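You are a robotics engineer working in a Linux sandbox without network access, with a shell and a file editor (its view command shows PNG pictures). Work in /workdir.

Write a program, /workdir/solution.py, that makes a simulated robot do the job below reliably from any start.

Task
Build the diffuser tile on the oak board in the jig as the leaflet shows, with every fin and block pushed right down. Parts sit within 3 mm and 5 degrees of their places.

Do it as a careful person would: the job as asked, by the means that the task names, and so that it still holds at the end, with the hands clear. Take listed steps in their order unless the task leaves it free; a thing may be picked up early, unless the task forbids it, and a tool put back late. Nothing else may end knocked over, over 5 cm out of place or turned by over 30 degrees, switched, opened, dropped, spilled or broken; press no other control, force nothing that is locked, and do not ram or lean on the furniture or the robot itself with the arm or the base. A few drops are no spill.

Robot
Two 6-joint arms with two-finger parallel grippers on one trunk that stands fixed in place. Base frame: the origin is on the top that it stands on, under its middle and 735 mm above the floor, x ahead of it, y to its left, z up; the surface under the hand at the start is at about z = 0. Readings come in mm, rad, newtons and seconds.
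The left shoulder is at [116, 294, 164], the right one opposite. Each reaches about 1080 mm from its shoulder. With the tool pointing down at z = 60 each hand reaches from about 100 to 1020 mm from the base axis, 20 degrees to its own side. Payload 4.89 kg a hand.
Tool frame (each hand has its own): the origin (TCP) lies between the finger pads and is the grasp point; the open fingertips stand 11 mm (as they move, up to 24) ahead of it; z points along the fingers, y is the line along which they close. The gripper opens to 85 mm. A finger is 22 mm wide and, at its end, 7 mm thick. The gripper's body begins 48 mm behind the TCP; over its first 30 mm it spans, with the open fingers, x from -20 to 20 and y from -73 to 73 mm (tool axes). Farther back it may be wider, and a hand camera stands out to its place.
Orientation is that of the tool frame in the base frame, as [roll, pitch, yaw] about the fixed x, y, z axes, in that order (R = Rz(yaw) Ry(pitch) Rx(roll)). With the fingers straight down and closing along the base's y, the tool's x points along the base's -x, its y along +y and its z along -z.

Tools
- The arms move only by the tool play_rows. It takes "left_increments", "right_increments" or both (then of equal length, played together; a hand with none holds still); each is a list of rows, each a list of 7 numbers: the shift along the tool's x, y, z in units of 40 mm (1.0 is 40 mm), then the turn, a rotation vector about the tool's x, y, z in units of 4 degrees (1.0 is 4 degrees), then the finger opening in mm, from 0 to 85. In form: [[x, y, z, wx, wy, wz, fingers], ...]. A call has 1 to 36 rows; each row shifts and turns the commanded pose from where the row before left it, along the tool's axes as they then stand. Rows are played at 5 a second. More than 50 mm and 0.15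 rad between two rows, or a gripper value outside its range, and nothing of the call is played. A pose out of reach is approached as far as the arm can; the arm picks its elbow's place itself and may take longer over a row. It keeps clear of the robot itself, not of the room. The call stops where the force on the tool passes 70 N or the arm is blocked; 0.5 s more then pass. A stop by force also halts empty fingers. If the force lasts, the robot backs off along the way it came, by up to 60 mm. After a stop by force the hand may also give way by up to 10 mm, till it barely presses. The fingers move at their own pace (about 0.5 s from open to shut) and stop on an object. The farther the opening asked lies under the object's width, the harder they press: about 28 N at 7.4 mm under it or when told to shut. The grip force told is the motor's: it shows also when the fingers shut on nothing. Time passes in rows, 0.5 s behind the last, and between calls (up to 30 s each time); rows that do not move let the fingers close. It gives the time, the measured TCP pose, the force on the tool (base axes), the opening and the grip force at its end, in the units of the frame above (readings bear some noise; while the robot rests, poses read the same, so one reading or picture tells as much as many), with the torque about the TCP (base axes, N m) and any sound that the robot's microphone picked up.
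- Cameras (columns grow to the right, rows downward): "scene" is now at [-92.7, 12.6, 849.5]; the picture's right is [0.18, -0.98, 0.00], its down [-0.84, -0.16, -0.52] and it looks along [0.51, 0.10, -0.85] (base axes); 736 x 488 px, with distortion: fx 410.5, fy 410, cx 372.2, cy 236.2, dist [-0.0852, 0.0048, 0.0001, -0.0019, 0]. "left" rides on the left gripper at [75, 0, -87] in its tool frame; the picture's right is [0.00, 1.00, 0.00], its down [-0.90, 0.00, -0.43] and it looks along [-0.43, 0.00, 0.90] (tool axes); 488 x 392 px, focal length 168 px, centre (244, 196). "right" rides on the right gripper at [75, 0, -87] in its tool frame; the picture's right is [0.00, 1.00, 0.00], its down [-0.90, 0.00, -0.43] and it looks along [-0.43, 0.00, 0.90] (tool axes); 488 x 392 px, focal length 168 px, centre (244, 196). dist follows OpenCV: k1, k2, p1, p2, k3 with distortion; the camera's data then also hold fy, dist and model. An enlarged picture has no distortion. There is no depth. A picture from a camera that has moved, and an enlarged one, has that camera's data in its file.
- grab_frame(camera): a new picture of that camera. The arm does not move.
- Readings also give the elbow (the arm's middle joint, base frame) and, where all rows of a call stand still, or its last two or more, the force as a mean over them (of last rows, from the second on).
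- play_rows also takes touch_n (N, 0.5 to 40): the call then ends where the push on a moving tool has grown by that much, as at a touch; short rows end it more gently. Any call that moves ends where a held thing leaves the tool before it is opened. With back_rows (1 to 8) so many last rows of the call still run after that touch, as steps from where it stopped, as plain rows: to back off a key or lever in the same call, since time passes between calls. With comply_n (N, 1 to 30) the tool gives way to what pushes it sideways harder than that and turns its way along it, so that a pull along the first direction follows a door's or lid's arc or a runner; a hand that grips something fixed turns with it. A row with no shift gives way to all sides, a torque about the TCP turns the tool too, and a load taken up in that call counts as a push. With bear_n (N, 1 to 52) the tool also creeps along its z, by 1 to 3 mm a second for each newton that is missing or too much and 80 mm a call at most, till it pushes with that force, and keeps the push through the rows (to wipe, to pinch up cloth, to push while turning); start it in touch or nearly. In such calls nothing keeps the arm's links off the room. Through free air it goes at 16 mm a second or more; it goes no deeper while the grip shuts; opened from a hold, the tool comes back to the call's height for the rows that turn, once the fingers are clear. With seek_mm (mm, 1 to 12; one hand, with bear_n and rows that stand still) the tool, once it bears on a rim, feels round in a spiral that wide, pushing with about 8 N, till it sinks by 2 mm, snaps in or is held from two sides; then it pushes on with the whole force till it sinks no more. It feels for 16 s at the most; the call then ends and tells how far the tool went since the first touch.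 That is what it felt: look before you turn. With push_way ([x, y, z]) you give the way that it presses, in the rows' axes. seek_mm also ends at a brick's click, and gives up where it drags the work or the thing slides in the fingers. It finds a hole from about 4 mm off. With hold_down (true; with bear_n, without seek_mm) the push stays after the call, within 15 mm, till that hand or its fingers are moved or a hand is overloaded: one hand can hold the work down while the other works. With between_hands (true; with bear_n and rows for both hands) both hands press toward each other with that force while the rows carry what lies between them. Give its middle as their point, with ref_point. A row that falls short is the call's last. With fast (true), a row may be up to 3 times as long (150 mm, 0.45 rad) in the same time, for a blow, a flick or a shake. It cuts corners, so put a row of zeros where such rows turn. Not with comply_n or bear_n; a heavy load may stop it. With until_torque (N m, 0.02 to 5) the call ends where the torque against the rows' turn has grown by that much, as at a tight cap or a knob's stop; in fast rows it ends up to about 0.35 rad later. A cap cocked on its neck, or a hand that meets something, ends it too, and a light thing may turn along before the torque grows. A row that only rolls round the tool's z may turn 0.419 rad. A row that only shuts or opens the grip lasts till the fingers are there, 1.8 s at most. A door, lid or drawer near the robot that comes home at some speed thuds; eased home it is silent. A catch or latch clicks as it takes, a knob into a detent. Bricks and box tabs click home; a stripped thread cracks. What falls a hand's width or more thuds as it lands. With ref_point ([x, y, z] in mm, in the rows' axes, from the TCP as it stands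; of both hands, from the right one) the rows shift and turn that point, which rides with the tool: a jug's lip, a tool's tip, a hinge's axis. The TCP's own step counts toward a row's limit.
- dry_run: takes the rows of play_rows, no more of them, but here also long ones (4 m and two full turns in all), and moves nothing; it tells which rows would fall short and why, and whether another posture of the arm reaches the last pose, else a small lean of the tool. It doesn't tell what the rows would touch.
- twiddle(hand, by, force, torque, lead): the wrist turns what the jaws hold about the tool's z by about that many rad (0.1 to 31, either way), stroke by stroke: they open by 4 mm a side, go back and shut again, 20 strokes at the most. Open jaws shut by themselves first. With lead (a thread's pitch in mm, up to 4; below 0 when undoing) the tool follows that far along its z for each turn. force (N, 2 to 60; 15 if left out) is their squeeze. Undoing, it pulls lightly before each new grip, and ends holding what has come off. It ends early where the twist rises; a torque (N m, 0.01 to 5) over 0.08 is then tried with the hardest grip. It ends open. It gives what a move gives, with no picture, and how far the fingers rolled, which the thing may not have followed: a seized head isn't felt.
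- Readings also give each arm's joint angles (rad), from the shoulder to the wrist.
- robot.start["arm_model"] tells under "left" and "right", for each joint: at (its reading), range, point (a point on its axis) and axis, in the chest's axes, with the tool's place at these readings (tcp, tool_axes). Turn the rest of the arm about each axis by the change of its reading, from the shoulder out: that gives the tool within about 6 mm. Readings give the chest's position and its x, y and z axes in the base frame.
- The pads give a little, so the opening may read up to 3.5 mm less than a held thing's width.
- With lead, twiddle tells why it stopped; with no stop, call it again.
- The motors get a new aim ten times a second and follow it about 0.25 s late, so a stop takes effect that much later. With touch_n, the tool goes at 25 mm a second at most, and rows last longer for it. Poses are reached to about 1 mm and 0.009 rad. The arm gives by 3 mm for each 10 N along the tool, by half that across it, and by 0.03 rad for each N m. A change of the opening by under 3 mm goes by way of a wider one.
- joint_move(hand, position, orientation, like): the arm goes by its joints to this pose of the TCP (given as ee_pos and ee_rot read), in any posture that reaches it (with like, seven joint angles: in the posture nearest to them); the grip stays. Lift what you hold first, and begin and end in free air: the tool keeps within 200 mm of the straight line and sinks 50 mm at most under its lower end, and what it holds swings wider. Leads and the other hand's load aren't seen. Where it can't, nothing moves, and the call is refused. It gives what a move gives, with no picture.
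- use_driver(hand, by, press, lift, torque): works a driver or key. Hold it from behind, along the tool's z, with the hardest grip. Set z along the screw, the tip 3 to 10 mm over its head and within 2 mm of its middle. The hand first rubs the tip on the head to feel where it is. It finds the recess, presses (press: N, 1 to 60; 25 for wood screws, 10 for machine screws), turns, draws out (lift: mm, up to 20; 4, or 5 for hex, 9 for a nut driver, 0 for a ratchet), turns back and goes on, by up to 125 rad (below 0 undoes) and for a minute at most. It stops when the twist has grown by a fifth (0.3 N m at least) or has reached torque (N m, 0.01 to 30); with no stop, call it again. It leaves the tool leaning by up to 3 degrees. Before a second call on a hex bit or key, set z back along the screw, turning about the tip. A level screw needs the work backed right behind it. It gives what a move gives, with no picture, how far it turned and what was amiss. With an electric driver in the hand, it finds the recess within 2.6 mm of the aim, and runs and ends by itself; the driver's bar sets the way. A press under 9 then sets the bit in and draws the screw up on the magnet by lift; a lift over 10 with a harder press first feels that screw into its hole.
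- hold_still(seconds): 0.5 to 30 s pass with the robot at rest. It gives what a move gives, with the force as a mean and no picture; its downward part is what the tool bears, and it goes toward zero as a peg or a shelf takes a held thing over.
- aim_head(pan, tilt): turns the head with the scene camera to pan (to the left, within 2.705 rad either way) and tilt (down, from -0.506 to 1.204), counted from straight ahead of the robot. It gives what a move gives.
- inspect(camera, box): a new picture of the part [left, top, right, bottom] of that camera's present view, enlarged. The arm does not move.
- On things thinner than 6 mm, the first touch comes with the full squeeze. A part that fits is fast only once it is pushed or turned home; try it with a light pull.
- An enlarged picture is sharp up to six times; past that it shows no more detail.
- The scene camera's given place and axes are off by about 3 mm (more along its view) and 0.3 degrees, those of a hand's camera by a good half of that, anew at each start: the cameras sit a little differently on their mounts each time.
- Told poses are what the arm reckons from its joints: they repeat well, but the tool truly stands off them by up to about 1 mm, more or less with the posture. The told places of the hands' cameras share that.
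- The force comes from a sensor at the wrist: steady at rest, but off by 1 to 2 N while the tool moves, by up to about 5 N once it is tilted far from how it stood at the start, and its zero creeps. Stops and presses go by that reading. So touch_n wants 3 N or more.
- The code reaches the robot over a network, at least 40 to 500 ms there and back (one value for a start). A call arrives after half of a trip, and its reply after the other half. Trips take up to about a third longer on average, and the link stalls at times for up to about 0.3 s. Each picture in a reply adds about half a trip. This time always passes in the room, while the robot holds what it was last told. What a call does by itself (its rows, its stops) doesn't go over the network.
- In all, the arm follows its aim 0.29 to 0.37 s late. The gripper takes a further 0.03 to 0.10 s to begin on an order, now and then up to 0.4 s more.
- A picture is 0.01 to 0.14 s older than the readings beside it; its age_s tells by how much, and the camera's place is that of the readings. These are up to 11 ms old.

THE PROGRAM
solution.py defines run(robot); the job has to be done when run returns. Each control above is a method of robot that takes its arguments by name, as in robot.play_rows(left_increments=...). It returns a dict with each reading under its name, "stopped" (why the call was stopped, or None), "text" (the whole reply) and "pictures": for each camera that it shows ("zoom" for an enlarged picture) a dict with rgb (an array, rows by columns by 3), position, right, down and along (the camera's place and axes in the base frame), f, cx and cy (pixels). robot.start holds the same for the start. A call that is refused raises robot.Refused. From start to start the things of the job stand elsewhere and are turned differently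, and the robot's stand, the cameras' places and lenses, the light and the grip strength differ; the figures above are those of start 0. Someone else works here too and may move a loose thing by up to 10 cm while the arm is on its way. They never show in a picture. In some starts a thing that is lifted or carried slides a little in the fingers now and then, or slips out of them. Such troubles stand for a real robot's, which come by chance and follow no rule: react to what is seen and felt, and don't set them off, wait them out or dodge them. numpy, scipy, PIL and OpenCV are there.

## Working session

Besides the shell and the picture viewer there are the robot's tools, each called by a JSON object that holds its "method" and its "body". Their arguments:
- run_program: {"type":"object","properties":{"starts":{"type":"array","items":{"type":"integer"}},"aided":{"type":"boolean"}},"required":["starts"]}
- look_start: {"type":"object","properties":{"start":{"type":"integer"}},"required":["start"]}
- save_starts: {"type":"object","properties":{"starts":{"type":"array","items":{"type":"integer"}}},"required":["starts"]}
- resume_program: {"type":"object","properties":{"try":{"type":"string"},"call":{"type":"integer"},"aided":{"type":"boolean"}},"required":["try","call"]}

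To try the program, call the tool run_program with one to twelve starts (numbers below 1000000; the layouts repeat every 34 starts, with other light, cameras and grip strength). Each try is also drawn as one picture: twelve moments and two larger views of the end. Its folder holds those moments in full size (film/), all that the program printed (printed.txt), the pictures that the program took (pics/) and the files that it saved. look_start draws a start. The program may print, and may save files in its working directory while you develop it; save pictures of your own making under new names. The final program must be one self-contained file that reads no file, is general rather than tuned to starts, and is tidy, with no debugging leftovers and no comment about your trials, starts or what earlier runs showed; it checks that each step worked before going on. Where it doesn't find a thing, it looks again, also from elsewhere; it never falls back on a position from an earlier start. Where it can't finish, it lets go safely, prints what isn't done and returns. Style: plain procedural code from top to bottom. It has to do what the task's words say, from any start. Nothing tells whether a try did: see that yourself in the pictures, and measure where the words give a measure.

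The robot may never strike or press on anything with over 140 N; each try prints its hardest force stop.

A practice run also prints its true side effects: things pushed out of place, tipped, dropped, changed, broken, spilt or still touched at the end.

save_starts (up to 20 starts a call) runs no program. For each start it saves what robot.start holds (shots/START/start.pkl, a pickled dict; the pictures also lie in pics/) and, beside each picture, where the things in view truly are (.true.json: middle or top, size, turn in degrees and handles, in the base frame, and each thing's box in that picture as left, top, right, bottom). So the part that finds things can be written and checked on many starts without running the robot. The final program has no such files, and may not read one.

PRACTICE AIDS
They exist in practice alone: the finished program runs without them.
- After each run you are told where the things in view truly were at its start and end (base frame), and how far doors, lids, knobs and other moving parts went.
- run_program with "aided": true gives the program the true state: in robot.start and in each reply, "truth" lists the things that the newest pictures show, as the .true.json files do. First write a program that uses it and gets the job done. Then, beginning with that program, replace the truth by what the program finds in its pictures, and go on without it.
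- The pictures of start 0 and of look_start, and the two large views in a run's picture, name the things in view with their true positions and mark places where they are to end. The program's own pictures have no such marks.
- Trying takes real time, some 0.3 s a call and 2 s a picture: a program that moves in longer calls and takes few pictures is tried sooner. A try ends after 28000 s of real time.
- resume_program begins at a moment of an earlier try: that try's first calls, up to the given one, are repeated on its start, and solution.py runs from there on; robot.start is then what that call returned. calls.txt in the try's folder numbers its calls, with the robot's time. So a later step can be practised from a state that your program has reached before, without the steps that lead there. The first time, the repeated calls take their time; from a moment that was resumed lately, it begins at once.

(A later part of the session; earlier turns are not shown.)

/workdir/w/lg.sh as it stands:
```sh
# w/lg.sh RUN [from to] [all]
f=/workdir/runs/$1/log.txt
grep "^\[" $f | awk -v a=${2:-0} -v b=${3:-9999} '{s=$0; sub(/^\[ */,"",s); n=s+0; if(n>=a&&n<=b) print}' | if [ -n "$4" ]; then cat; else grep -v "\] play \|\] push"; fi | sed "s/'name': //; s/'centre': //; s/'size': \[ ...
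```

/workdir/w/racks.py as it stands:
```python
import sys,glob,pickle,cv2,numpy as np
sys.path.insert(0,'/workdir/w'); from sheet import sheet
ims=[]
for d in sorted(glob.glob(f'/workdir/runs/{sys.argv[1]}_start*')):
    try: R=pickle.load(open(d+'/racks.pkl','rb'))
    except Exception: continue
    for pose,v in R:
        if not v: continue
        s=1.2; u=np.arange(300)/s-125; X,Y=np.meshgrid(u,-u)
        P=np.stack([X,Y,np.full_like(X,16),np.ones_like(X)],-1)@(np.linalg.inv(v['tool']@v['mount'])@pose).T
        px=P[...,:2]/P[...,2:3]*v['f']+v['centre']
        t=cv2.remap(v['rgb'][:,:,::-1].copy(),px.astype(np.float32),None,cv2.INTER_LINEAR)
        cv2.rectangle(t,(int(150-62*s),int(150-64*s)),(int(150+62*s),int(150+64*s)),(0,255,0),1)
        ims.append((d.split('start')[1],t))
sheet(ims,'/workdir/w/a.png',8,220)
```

```bash
cd /workdir && cp w/final_a.py solution.py; for n in 7011 7012 7013 7014 7015 7016 7017 7018 7019 7020; do echo == $n; W=170 sh w/lg.sh 049_start$n | grep "fit_part\|RELAY\|make_room\|NOT SEEN\|SETBACK\|look_for" | cut -c1-125; done; python3 w/racks.py 049
```

```text
== 7011
[ 47  131.7] SETBACK in play the birch part slipped out of the fingers [('left', '(742.9,85.1,131.3,-176.2)', 0.0)]
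[ 54  141.4] fit_part #18 birch score 0.59 mid [744.   76.1  19.1] yaw -178 tilt 86 TRUE ([744.0, 76.0, 19.0], -178.0, 90)
[ 76  190.4] fit_part #22 birch score 0.61 mid [744.5  76.1  19. ] yaw -178 tilt 91 TRUE ([744.0, 76.0, 19.0], -178.0, 90)
[ 98  239.5] fit_part #26 birch score 0.70 mid [744.4  70.8  18.9] yaw 1 tilt 88 TRUE ([744.0, 71.0, 19.0], -178.0, 90)
[105  265.4] grasp l birch [167.  46.   6.] (697.5,70.1,38.6,1.5) tilt 2 open 68.0 gap 8 w 46.1 RELAY
[118  290.5] fit_part #29 birch score 0.91 mid [530.6 286.    3.2] yaw 66 tilt 90 TRUE ([530.0, 286.0, 3.0], -114.0, 90)
[125  317.0] grasp l birch [167.  46.   6.] (511.8,243.4,22.2,65.6) tilt 0 open 68.0 gap 8 w 46.1 RELAY
[159  406.8] look_closely #31 l NOT SEEN birch(746.8,15.2,6.0,2.0){'birch fin', [748.0, 5.0, 29.0], 'yaw': -178.0, 'tilt': 10
[167  421.7] fit_part #34 birch score 0.41 mid [747.9   4.7  29.2] yaw -178 tilt 10 TRUE ([748.0, 5.0, 29.0], -178.0, 10)
[172  443.4] grasp l birch [167.   6.  46.] (747.7,-0.2,55.7,-178.2) tilt 10 open 28.0 gap 12 w 6.1 RELAY
[203  506.9] SETBACK in play the walnut part slipped out of the fingers [('left', '(382.2,118.2,126.4,-98.1)', 0.0)]
[212  518.2] fit_part #39 walnut score 0.53 mid [376.  118.8  18.4] yaw 81 tilt 93 TRUE ([376.0, 119.0, 19.0], -99.0, 90)
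[237  571.8] fit_part #43 walnut score 0.49 mid [376.1 118.7  18.8] yaw 81 tilt 90 TRUE ([376.0, 119.0, 19.0], -99.0, 90)
[259  621.1] fit_part #47 walnut score 0.48 mid [375.9 118.7  18.6] yaw 81 tilt 92 TRUE ([376.0, 119.0, 19.0], -99.0, 90)
[282  672.5] fit_part #51 walnut score 0.60 mid [376.5 119.   18.6] yaw -99 tilt 90 TRUE ([376.0, 119.0, 19.0], -99.0, 90)
[289  696.9] grasp l walnut [167.  40.   6.] (369.3,72.6,39.3,81.2) tilt 0 open 62.0 gap 7 w 40.0 RELAY
[302  720.0] fit_part #54 walnut score 0.88 mid [531.8 286.1   3.5] yaw -69 tilt 88 TRUE ([532.0, 286.0, 3.0], -69.0, 90)
[309  745.6] grasp l walnut [167.  40.   6.] (549.5,241.8,23.1,111.3) tilt 0 open 62.0 gap 7 w 40.0 RELAY
== 7012
[ 49  123.4] SETBACK in play the birch part slipped out of the fingers [('left', '(770.0,42.9,128.5,174.5)', 0.0)]
[ 56  132.9] fit_part #18 birch score 0.71 mid [769.4  25.5  15.2] yaw -5 tilt 56 TRUE ([770.0, 26.0, 15.0], 175.0, 56)
[ 80  181.5] fit_part #22 birch score 0.71 mid [769.6  25.4  15.2] yaw -5 tilt 56 TRUE ([770.0, 26.0, 15.0], 175.0, 56)
[104  233.4] fit_part #26 birch score 0.72 mid [769.5  25.1  15.7] yaw 175 tilt 57 TRUE ([770.0, 25.0, 15.0], 175.0, 56)
[127  283.9] fit_part #30 birch score 0.69 mid [769.3  25.   14.7] yaw 175 tilt 57 TRUE ([770.0, 25.0, 15.0], 175.0, 56)
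[131  308.8] make_room b(807.4,-15.0,2.0,174.8) err[12.2  1.1  8.7] -0
[139  322.6] fit_part #33 birch score 0.78 mid [796.6   2.9   5.8] yaw 175 tilt 88 TRUE ([797.0, 3.0, 6.0], 175.0, 83)
[143  349.1] make_room b(884.2,-28.1,3.0,174.8) err[ 6.3 -0.2  0. ] -0
[152  358.8] fit_part #36 birch score 0.84 mid [879.4  -5.1   3.5] yaw 175 tilt 90 TRUE ([880.0, -5.0, 3.0], 175.0, 90)
[159  383.9] grasp l birch [167.  46.   6.] (873.8,-4.8,24.1,-4.9) tilt 15 open 56.0 gap 1 w 46.0 RELAY
[174  409.4] fit_part #39 birch score 0.88 mid [536.1 285.7   3.4] yaw -115 tilt 89 TRUE ([536.0, 286.0, 3.0], -115.0, 90)
[182  433.3] grasp l birch [167.  46.   6.] (516.6,242.0,22.2,65.2) tilt 0 open 68.0 gap 8 w 46.0 RELAY
[222  524.9] SETBACK in play the walnut part slipped out of the fingers [('left', '(357.4,159.9,118.1,86.7)', 0.0)]
[231  538.3] fit_part #44 walnut score 0.63 mid [384.9 158.6  10.9] yaw 87 tilt 61 TRUE ([385.0, 159.0, 11.0], -93.0, 62)
[253  586.7] fit_part #48 walnut score 0.71 mid [385.6 158.3  11.2] yaw 87 tilt 60 TRUE ([385.0, 159.0, 11.0], -93.0, 62)
[274  635.0] fit_part #52 walnut score 0.72 mid [385.3 158.7  10.9] yaw 87 tilt 59 TRUE ([385.0, 159.0, 11.0], -93.0, 62)
[295  681.9] fit_part #56 walnut score 0.71 mid [385.1 158.5  11.1] yaw -93 tilt 60 TRUE ([385.0, 159.0, 11.0], -93.0, 62)
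[301  706.9] make_room w(387.2,200.0,1.1,-92.8) err[-19.1  14.8   5.1] -7
[310  719.1] fit_part #59 walnut score 0.77 mid [388.4 186.1   5.8] yaw 94 tilt 80 TRUE ([389.0, 186.0, 6.0], -86.0, 80)
[317  742.5] grasp l walnut [167.  40.   6.] (382.5,258.0,22.3,94.3) tilt 0 open 62.0 gap 6 w 40.1 RELAY
[328  761.7] fit_part #62 walnut score 0.87 mid [535.6 286.3   3.2] yaw 151 tilt 90 TRUE ([535.0, 287.0, 3.0], -29.0, 90)
[337  787.8] grasp l walnut [167.  40.   6.] (577.3,263.0,22.9,151.1) tilt 0 open 62.0 gap 7 w 40.1 RELAY
== 7013
[ 64  150.5] SETBACK in play the birch part slipped out of the fingers [('right', '(356.5,237.0,134.7,-80.0)', 0.0)]
[ 72  159.7] fit_part #19 birch score 0.64 mid [345.2 235.9  18.6] yaw 98 tilt 89 TRUE ([345.0, 236.0, 19.0], -82.0, 90)
[ 79  183.2] grasp r birch [167.  46.   6.] (352.1,189.3,37.8,98.1) tilt 1 open 68.0 gap 4 w 46.0 RELAY
[ 92  205.5] fit_part #22 birch score 0.91 mid [115.4 121.    3.8] yaw 6 tilt 90 TRUE ([115.0, 121.0, 3.0], 6.0, 90)
[ 99  230.8] grasp r birch [167.  46.   6.] (162.4,126.6,22.4,-173.9) tilt 0 open 68.0 gap 8 w 46.0 RELAY
[192  416.3] SETBACK in play the walnut part slipped out of the fingers [('right', '(301.5,-160.1,116.2,170.4)', 0.0)]
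[201  428.4] fit_part #30 walnut score 0.63 mid [ 303.5 -151.2   19. ] yaw 170 tilt 91 TRUE ([303.0, -151.0, 19.0], -10.0, 90
[225  480.2] fit_part #34 walnut score 0.64 mid [ 303.3 -151.4   19.5] yaw 170 tilt 90 TRUE ([303.0, -151.0, 19.0], -10.0, 90
[248  528.0] fit_part #38 walnut score 0.63 mid [ 303.4 -151.1   18.4] yaw -10 tilt 91 TRUE ([303.0, -151.0, 19.0], -10.0, 90
[255  552.5] grasp r walnut [167.  40.   6.] (256.8,-142.9,39.3,170.0) tilt 1 open 62.0 gap 6 w 40.0 RELAY
[268  581.4] fit_part #41 walnut score 0.89 mid [ 116.1 -119.3    3.1] yaw 11 tilt 90 TRUE ([116.0, -119.0, 3.0], -169.0, 90)
[276  605.5] grasp r walnut [167.  40.   6.] (162.5,-109.9,23.2,-169.2) tilt 0 open 62.0 gap 7 w 40.0 RELAY
== 7014
[ 65  180.2] SETBACK in play the birch part slipped out of the fingers [('left', '(263.3,-184.6,122.5,163.8)', 0.0)]
[ 74  193.5] fit_part #22 birch score 0.72 mid [ 262.6 -162.4   12.2] yaw -21 tilt 112 TRUE ([263.0, -162.0, 12.0], -21.0, 11
[ 80  215.0] SETBACK in grasp the fingers did not close on the birch part [('left', '(194.5,-137.4,21.7,159.0)', 34.8)]
[ 87  226.9] fit_part #25 birch score 0.77 mid [ 265.1 -156.     6.8] yaw -20 tilt 98 TRUE ([266.0, -156.0, 6.0], -20.0, 99)
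[ 95  261.0] grasp r birch [167.  46.   6.] (198.2,-129.4,25.8,160.4) tilt 8 open 68.0 gap 4 w 46.0 RELAY
[ 98  270.8] SETBACK in play the birch part slipped out of the fingers [('right', '(419.1,-434.6,29.0,-136.7)', 36.4)]
[108  290.2] fit_part #28 birch score 0.89 mid [ 475.2 -388.9    2.9] yaw 45 tilt 85 TRUE ([475.0, -389.0, 3.0], 45.0, 90)
[118  323.8] grasp r birch [167.  46.   6.] (442.7,-422.4,22.2,-135.4) tilt 0 open 68.0 gap 8 w 46.0 RELAY
[231  549.4] SETBACK in play the walnut part slipped out of the fingers [('right', '(676.3,-211.4,117.5,-87.6)', 0.0)]
[241  567.0] fit_part #37 walnut score 0.51 mid [ 685.5 -211.    18.9] yaw -90 tilt 93 TRUE ([685.0, -211.0, 19.0], 90.0, 90)
[269  634.8] fit_part #41 walnut score 0.55 mid [ 685.5 -211.5   19.4] yaw 90 tilt 92 TRUE ([685.0, -211.0, 19.0], 90.0, 90)
[297  698.3] fit_part #45 walnut score 0.58 mid [ 691.  -210.7   18.8] yaw 90 tilt 91 TRUE ([690.0, -211.0, 19.0], 90.0, 90)
[307  730.7] SETBACK in play the walnut part slipped out of the fingers [('right', '(693.3,-163.7,119.4,-90.2)', 28.4)]
[308  731.6] SETBACK in play stopped in row 1 (right hand): the held thing left the tool; the commanded pose is now the measu
[319  750.1] fit_part #48 walnut score 0.56 mid [ 692.7 -207.3   19. ] yaw 96 tilt 92 TRUE ([692.0, -207.0, 19.0], 96.0, 90)
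[327  780.1] grasp r walnut [167.  40.   6.] (688.3,-160.7,39.9,-83.6) tilt 2 open 62.0 gap 6 w 40.0 RELAY
[343  810.7] fit_part #51 walnut score 0.91 mid [ 470.9 -384.4    3.4] yaw -169 tilt 88 TRUE ([471.0, -385.0, 3.0], 11.0, 90)
[351  840.5] SETBACK in play the walnut part slipped out of the fingers [('right', '(424.5,-393.6,100.0,-169.2)', 28.1)]
[361  856.9] fit_part #54 walnut score 0.91 mid [ 470.1 -384.8    3.9] yaw 11 tilt 87 TRUE ([470.0, -385.0, 3.0], 11.0, 90)
[370  887.9] grasp r walnut [167.  40.   6.] (424.7,-393.6,23.1,-169.2) tilt 0 open 62.0 gap 7 w 40.0 RELAY
== 7015
[ 48  134.0] SETBACK in play the birch part slipped out of the fingers [('left', '(766.9,148.5,122.9,-161.7)', 0.0)]
[ 55  144.6] fit_part #18 birch score 0.85 mid [779.3 111.    3.5] yaw 16 tilt 85 TRUE ([780.0, 112.0, 3.0], -164.0, 90)
[ 77  198.3] fit_part #22 birch score 0.86 mid [779.1 110.9   3.3] yaw 16 tilt 90 TRUE ([780.0, 112.0, 3.0], -164.0, 90)
[ 99  249.0] fit_part #26 birch score 0.86 mid [779.4 110.9   3.3] yaw -164 tilt 89 TRUE ([780.0, 112.0, 3.0], -164.0, 90)
[123  302.8] fit_part #30 birch score 0.82 mid [779.4 111.    3.5] yaw 16 tilt 89 TRUE ([780.0, 112.0, 3.0], -164.0, 90)
[129  322.5] fit_part #33 birch score 0.84 mid [779.5 111.1   3.6] yaw -164 tilt 89 TRUE ([780.0, 112.0, 3.0], -164.0, 90)
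[135  353.4] make_room b(751.4,93.8,3.0,-163.9) err[-2.3 -1.3  0. ] 0
[143  366.3] fit_part #36 birch score 0.90 mid [759.2  72.9   2.9] yaw 16 tilt 91 TRUE ([760.0, 73.0, 3.0], -164.0, 90)
[150  392.0] grasp l birch [167.  46.   6.] (713.9,59.8,22.4,-163.8) tilt 0 open 68.0 gap 8 w 46.0 RELAY
[191  491.3] SETBACK in play the walnut part slipped out of the fingers [('left', '(306.8,113.1,116.3,-111.1)', 0.0)]
[198  503.2] fit_part #42 walnut score 0.60 mid [311.5 111.8  19. ] yaw 70 tilt 90 TRUE ([313.0, 111.0, 19.0], -110.0, 90)
[222  558.1] fit_part #46 walnut score 0.57 mid [311.7 111.5  18.6] yaw -111 tilt 92 TRUE ([313.0, 111.0, 19.0], -110.0, 90)
[245  609.2] fit_part #50 walnut score 0.62 mid [311.7 111.8  18.5] yaw -111 tilt 94 TRUE ([312.0, 111.0, 19.0], -110.0, 90)
[252  634.8] grasp l walnut [167.  40.   6.] (296.5,67.3,39.0,69.4) tilt 4 open 50.0 gap 2 w 39.9 RELAY
[265  664.4] fit_part #53 walnut score 0.86 mid [527.6 283.3   2.4] yaw 147 tilt 90 TRUE ([529.0, 284.0, 3.0], 147.0, 90)
[272  689.1] grasp l walnut [167.  40.   6.] (488.2,309.6,22.9,146.5) tilt 0 open 62.0 gap 7 w 39.9 RELAY
== 7016
[ 49  118.5] SETBACK in play the birch part slipped out of the fingers [('left', '(727.8,114.0,124.4,-167.4)', 0.0)]
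[ 57  128.2] fit_part #18 birch score 0.51 mid [732.4  88.   26.9] yaw -170 tilt 62 TRUE ([732.0, 88.0, 27.0], -170.0, 61)
[ 81  174.9] fit_part #23 birch score 0.47 mid [732.   88.1  25.9] yaw -170 tilt 61 TRUE ([732.0, 88.0, 27.0], -170.0, 60)
[102  217.7] fit_part #27 birch score 0.51 mid [732.   87.9  27. ] yaw -170 tilt 61 TRUE ([732.0, 88.0, 27.0], -170.0, 60)
[108  239.3] grasp l birch [167.   6.  46.] (745.8,63.0,66.9,10.0) tilt 0 open 28.0 gap 5 w 6.0 RELAY
[121  261.7] fit_part #31 birch score 0.64 mid [733.3  80.6  19.5] yaw -170 tilt 93 TRUE ([733.0, 81.0, 19.0], -170.0, 90)
[128  285.3] grasp l birch [167.  46.   6.] (687.2,71.7,38.9,9.8) tilt 3 open 68.0 gap 7 w 46.1 RELAY
[140  305.8] fit_part #34 birch score 0.87 mid [739.6 313.4   3.4] yaw -115 tilt 90 TRUE ([739.0, 314.0, 3.0], -115.0, 90)
[147  328.0] SETBACK in grasp the fingers did not close on the birch part [('left', '(720.2,271.1,29.1,65.0)', 34.0)]
[158  342.2] fit_part #37 birch score 0.74 mid [769.  234.2   3.7] yaw -115 tilt 88 TRUE ([769.0, 234.0, 3.0], -115.0, 90)
[164  358.6] fit_part #40 birch score 0.92 mid [768.8 233.6   3.5] yaw -115 tilt 88 TRUE ([769.0, 234.0, 3.0], -115.0, 90)
[171  382.6] grasp l birch [167.  46.   6.] (789.7,275.7,22.9,-115.1) tilt 0 open 68.0 gap 8 w 46.1 RELAY
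[230  501.5] SETBACK in play the walnut part slipped out of the fingers [('left', '(385.7,85.8,124.7,85.1)', 0.0)]
[237  511.8] fit_part #46 walnut score 0.54 mid [377.8  85.3  19.2] yaw 82 tilt 86 TRUE ([378.0, 86.0, 19.0], -98.0, 90)
[259  558.6] fit_part #50 walnut score 0.52 mid [377.6  85.8  17.9] yaw -98 tilt 92 TRUE ([378.0, 86.0, 19.0], -98.0, 90)
[282  604.8] fit_part #54 walnut score 0.58 mid [377.6  85.7  18.9] yaw 82 tilt 88 TRUE ([378.0, 86.0, 19.0], -98.0, 90)
[308  654.1] fit_part #58 walnut score 0.62 mid [374.8  85.9  18. ] yaw 82 tilt 91 TRUE ([374.0, 86.0, 19.0], -98.0, 90)
[315  677.5] grasp l walnut [167.  40.   6.] (381.1,132.6,39.7,81.9) tilt 1 open 62.0 gap 6 w 40.0 RELAY
[326  697.9] fit_part #61 walnut score 0.88 mid [529.7 283.2   3.1] yaw 163 tilt 91 TRUE ([529.0, 284.0, 3.0], -17.0, 90)
[333  721.3] grasp l walnut [167.  40.   6.] (574.9,269.1,23.2,162.8) tilt 0 open 62.0 gap 7 w 40.0 RELAY
[357  778.5] SETBACK in play the walnut part slipped out of the fingers [('left', '(440.1,314.4,123.9,-121.8)', 0.0)]
[358  779.3] SETBACK in play stopped in row 1 (left hand): the held thing left the tool; the commanded pose is now the measur
[365  789.5] fit_part #65 walnut score 0.90 mid [434.1 318.    2.2] yaw -123 tilt 89 TRUE ([434.0, 319.0, 3.0], 57.0, 90)
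[373  813.3] grasp l walnut [167.  40.   6.] (460.4,357.4,23.1,-122.9) tilt 0 open 62.0 gap 7 w 40.0 RELAY
== 7017
[ 71  185.0] SETBACK in play the birch part slipped out of the fingers [('left', '(734.4,-12.8,121.8,151.3)', 0.0)]
[ 78  195.7] fit_part #19 birch score 0.53 mid [738.8  -6.4  23.1] yaw -29 tilt 51 TRUE ([739.0, -6.0, 22.0], 152.0, 51)
[101  250.7] fit_part #23 birch score 0.55 mid [738.5  -6.6  23.6] yaw 152 tilt 52 TRUE ([739.0, -6.0, 22.0], 152.0, 51)
[123  311.9] fit_part #27 birch score 0.56 mid [738.6  -6.2  22.6] yaw 152 tilt 52 TRUE ([739.0, -6.0, 22.0], 152.0, 51)
[129  330.6] fit_part #30 birch score 0.57 mid [738.1  -6.4  22.9] yaw 152 tilt 52 TRUE ([739.0, -6.0, 22.0], 152.0, 51)
[135  362.0] make_room b(790.5,-14.5,8.7,151.8) err[ 32.9 -12.5   3.9] -0
[144  374.4] fit_part #33 birch score 0.71 mid [748.6 -19.2  20.4] yaw -28 tilt 95 TRUE ([749.0, -18.0, 19.0], 152.0, 90)
[151  401.8] SETBACK in grasp the fingers did not close on the birch part [('left', '(706.1,1.1,39.6,152.4)', 34.8)]
[159  414.8] fit_part #36 birch score 0.63 mid [750.9 -14.2  20.2] yaw -28 tilt 87 TRUE ([751.0, -14.0, 19.0], 152.0, 90)
[165  439.9] SETBACK in play stopped in row 3 (left hand): the held thing left the tool; the commanded pose is now the measur
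[172  452.3] fit_part #39 birch score 0.75 mid [744.7 -22.7  20.4] yaw 152 tilt 89 TRUE ([745.0, -22.0, 19.0], 152.0, 90)
[179  480.4] grasp l birch [167.  46.   6.] (786.3,-44.4,40.0,151.9) tilt 1 open 68.0 gap 9 w 46.0 RELAY
[195  511.9] fit_part #42 birch score 0.90 mid [531.6 285.9   4.4] yaw -167 tilt 91 TRUE ([532.0, 286.0, 3.0], 13.0, 90)
[202  537.6] grasp l birch [167.  46.   6.] (486.4,275.4,21.9,13.3) tilt 0 open 68.0 gap 8 w 46.0 RELAY
[262  682.9] SETBACK in play the walnut part slipped out of the fingers [('left', '(323.1,203.6,129.3,-85.9)', 0.0)]
[269  698.6] fit_part #48 walnut score 0.47 mid [313.2 202.6  16.3] yaw 93 tilt 107 TRUE ([312.0, 203.0, 19.0], -87.0, 90)
[292  756.9] fit_part #52 walnut score 0.62 mid [311.9 202.5  18.6] yaw -87 tilt 90 TRUE ([312.0, 203.0, 19.0], -87.0, 90)
[299  783.4] grasp l walnut [167.  40.   6.] (313.9,155.7,39.5,92.6) tilt 0 open 62.0 gap 7 w 40.0 RELAY
[312  810.2] fit_part #55 walnut score 0.90 mid [530.9 285.9   2.3] yaw -6 tilt 91 TRUE ([531.0, 286.0, 3.0], -6.0, 90)
[319  835.8] grasp l walnut [167.  40.   6.] (578.3,280.8,22.7,174.6) tilt 0 open 62.0 gap 7 w 40.0 RELAY
== 7018
[ 47  125.5] SETBACK in play the birch part slipped out of the fingers [('left', '(743.8,162.7,124.2,-33.0)', 0.0)]
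[ 55  135.9] fit_part #18 birch score 0.59 mid [749.1 167.8  27. ] yaw 148 tilt 60 TRUE ([749.0, 168.0, 27.0], 148.0, 60)
[ 79  188.4] fit_part #22 birch score 0.55 mid [748.9 168.   26.8] yaw 148 tilt 60 TRUE ([749.0, 168.0, 27.0], 148.0, 60)
[101  236.5] fit_part #26 birch score 0.55 mid [749.2 168.   26.8] yaw -32 tilt 59 TRUE ([749.0, 168.0, 27.0], 148.0, 60)
[109  261.0] grasp l birch [167.   6.  46.] (763.7,190.4,66.9,148.1) tilt 0 open 28.0 gap 5 w 6.1 RELAY
[124  289.1] fit_part #30 birch score 0.57 mid [752.2 174.   19.4] yaw 148 tilt 90 TRUE ([752.0, 174.0, 19.0], 148.0, 90)
[131  314.5] grasp l birch [167.  46.   6.] (792.0,149.2,39.0,148.0) tilt 0 open 68.0 gap 9 w 46.0 RELAY
[143  336.7] fit_part #33 birch score 0.91 mid [651.9 344.8   3.3] yaw 34 tilt 90 TRUE ([651.0, 345.0, 3.0], -146.0, 90)
[150  362.6] grasp l birch [167.  46.   6.] (690.9,370.4,23.0,-146.1) tilt 0 open 68.0 gap 8 w 46.0 RELAY
[207  492.8] SETBACK in play the walnut part slipped out of the fingers [('left', '(350.9,135.8,122.0,85.4)', 0.0)]
[216  504.7] fit_part #39 walnut score 0.54 mid [343.2 135.5  21.2] yaw -91 tilt 79 TRUE ([343.0, 136.0, 22.0], -91.0, 77)
[222  527.7] SETBACK in grasp the fingers did not close on the walnut part [('left', '(341.6,88.3,37.7,88.8)', 27.9)]
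[231  542.5] fit_part #42 walnut score 0.29 mid [366.9 138.9  36.9] yaw 70 tilt 2 TRUE ([366.0, 140.0, 36.0], -110.0, 0)
[237  560.7] fit_part #45 walnut score 0.37 mid [367.  138.9  35.3] yaw -110 tilt 1 TRUE ([366.0, 140.0, 36.0], -110.0, 0)
[242  579.7] grasp l walnut [167.   6.  40.] (367.1,139.2,59.2,70.0) tilt 1 open 28.0 gap 16 w 6.1 RELAY
[252  596.4] look_closely #46 l NOT SEEN walnut(533.6,285.8,0.0,-131.8){'walnut fin', [515.0, 302.0, 3.0], 'yaw': -133.0, 'ti
[258  607.7] fit_part #49 walnut score 0.88 mid [515.6 301.4   3.2] yaw -133 tilt 85 TRUE ([515.0, 302.0, 3.0], -133.0, 90)
[265  633.3] grasp l walnut [167.  40.   6.] (484.0,267.0,23.5,46.4) tilt 0 open 62.0 gap 7 w 39.9 RELAY
[319  754.0] look_closely #53 l NOT SEEN walnut(287.7,130.2,6.0,89.4){'walnut fin', [296.0, 131.0, 26.0], 'yaw': -87.0, 'tilt
[325  764.0] fit_part #56 walnut score 0.37 mid [297.  130.   24.4] yaw -87 tilt 11 TRUE ([296.0, 131.0, 26.0], -87.0, 12)
[331  785.4] grasp l walnut [167.   6.  40.] (301.6,130.4,47.9,92.7) tilt 11 open 28.0 gap 4 w 6.1 RELAY
== 7019
[ 86  196.7] SETBACK in play the birch part slipped out of the fingers [('left', '(805.5,219.5,127.6,-180.0)', 0.0)]
[ 96  210.6] fit_part #20 birch score 0.59 mid [806.3 212.4  22.7] yaw 179 tilt 61 TRUE ([806.0, 212.0, 22.0], 178.0, 60)
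[120  258.7] fit_part #24 birch score 0.56 mid [805.4 211.2  23.5] yaw 178 tilt 51 TRUE ([806.0, 211.0, 22.0], 178.0, 52)
[125  282.9] grasp l birch [167.   6.  46.] (805.9,240.5,47.6,178.5) tilt 51 open 20.0 gap 3 w 6.0 RELAY
[126  287.3] SETBACK in play the birch part slipped out of the fingers [('left', '(611.7,276.9,122.2,93.2)', 0.0)]
[133  298.4] fit_part #27 birch score 0.57 mid [618.8 264.8  23.8] yaw 95 tilt 2 TRUE ([619.0, 264.0, 23.0], 95.0, 0)
[158  357.5] SETBACK in play the walnut part slipped out of the fingers [('left', '(419.6,160.9,119.5,109.4)', 0.0)]
[166  367.8] fit_part #32 walnut score 0.69 mid [437.1 171.9  10.8] yaw 105 tilt 118 TRUE ([437.0, 171.0, 11.0], -75.0, 117)
[189  421.2] fit_part #36 walnut score 0.67 mid [437.1 171.5  11.4] yaw -75 tilt 116 TRUE ([437.0, 171.0, 11.0], -75.0, 117)
[212  470.3] fit_part #40 walnut score 0.72 mid [437.3 171.5  10.3] yaw -75 tilt 118 TRUE ([437.0, 171.0, 11.0], -75.0, 117)
[234  518.2] fit_part #44 walnut score 0.70 mid [437.2 171.8  10.9] yaw -75 tilt 118 TRUE ([437.0, 171.0, 11.0], -75.0, 117)
[241  537.6] fit_part #47 walnut score 0.69 mid [437.4 171.5  11.2] yaw -75 tilt 118 TRUE ([437.0, 171.0, 11.0], -75.0, 117)
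[246  564.2] make_room w(349.1,111.8,20.5,-74.8) err[ -9.8 -17.6   0.2] -15
[254  577.1] fit_part #50 walnut score 0.48 mid [376.4 134.1  12.1] yaw 120 tilt 116 TRUE ([376.0, 134.0, 11.0], -60.0, 117)
[257  599.3] make_room w(360.8,125.1,20.8,120.0) err[-36.6  37.1   9.1] 2
[265  609.6] fit_part #53 walnut score 0.53 mid [413.3  97.7   5.5] yaw -61 tilt 87 TRUE ([413.0, 97.0, 3.0], -62.0, 90)
[272  635.8] grasp l walnut [167.  40.   6.] (436.2,55.9,23.2,118.3) tilt 0 open 62.0 gap 7 w 40.0 RELAY
== 7020
[ 48  123.5] SETBACK in play the birch part slipped out of the fingers [('left', '(743.4,112.1,134.9,-166.1)', 0.0)]
[ 57  135.4] fit_part #18 birch score 0.56 mid [745.  103.6  27.1] yaw -166 tilt 61 TRUE ([745.0, 103.0, 27.0], -166.0, 60)
[ 79  181.3] fit_part #22 birch score 0.48 mid [745.4 103.5  26.9] yaw -166 tilt 60 TRUE ([745.0, 103.0, 27.0], -166.0, 60)
[100  226.6] fit_part #26 birch score 0.48 mid [745.3 103.7  26.7] yaw -166 tilt 60 TRUE ([745.0, 103.0, 27.0], -166.0, 60)
[106  250.3] grasp l birch [167.   6.  46.] (742.6,75.2,66.9,-166.1) tilt 0 open 28.0 gap 5 w 6.1 RELAY
[118  272.4] fit_part #30 birch score 0.64 mid [746.5  96.5  19.7] yaw 14 tilt 92 TRUE ([747.0, 96.0, 19.0], -166.0, 90)
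[125  298.3] grasp l birch [167.  46.   6.] (701.1,84.5,39.2,-165.8) tilt 2 open 68.0 gap 8 w 46.0 RELAY
[137  320.7] fit_part #33 birch score 0.92 mid [743.6 255.2   3.9] yaw 126 tilt 91 TRUE ([744.0, 255.0, 3.0], -54.0, 90)
[144  344.8] grasp l birch [167.  46.   6.] (715.9,292.9,22.6,126.0) tilt 0 open 68.0 gap 8 w 46.0 RELAY
[199  469.3] SETBACK in play the walnut part slipped out of the fingers [('left', '(381.9,64.7,115.0,88.6)', 0.0)]
[206  479.2] fit_part #39 walnut score 0.65 mid [415.9  63.   13.8] yaw -90 tilt 68 TRUE ([415.0, 63.0, 13.0], -90.0, 75)
[212  494.3] fit_part #42 walnut score 0.63 mid [416.   62.7  13.5] yaw 90 tilt 74 TRUE ([415.0, 63.0, 13.0], -90.0, 75)
[218  515.5] SETBACK in grasp the fingers did not close on the walnut part [('left', '(408.4,146.0,43.4,-99.2)', 27.9)]
[227  528.7] fit_part #45 walnut score 0.66 mid [416.1  62.7  12.5] yaw -90 tilt 76 TRUE ([416.0, 63.0, 12.0], -90.0, 74)
[234  555.8] SETBACK in grasp the fingers did not close on the walnut part [('right', '(408.0,144.8,44.8,-97.7)', 27.6)]
[242  573.5] fit_part #48 walnut score 0.64 mid [416.2  62.6  13.3] yaw -90 tilt 73 TRUE ([416.0, 63.0, 12.0], -90.0, 74)
[249  598.6] grasp l walnut [167.  40.   6.] (409.4,144.6,38.9,80.8) tilt 32 open 50.0 gap 1 w 40.1 RELAY
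[262  625.9] fit_part #51 walnut score 0.88 mid [533.4 286.4   3.1] yaw 17 tilt 89 TRUE ([534.0, 286.0, 3.0], 17.0, 90)
[270  651.6] grasp l walnut [167.  40.   6.] (579.0,300.5,23.1,-163.1) tilt 0 open 62.0 gap 7 w 40.1 RELAY
```

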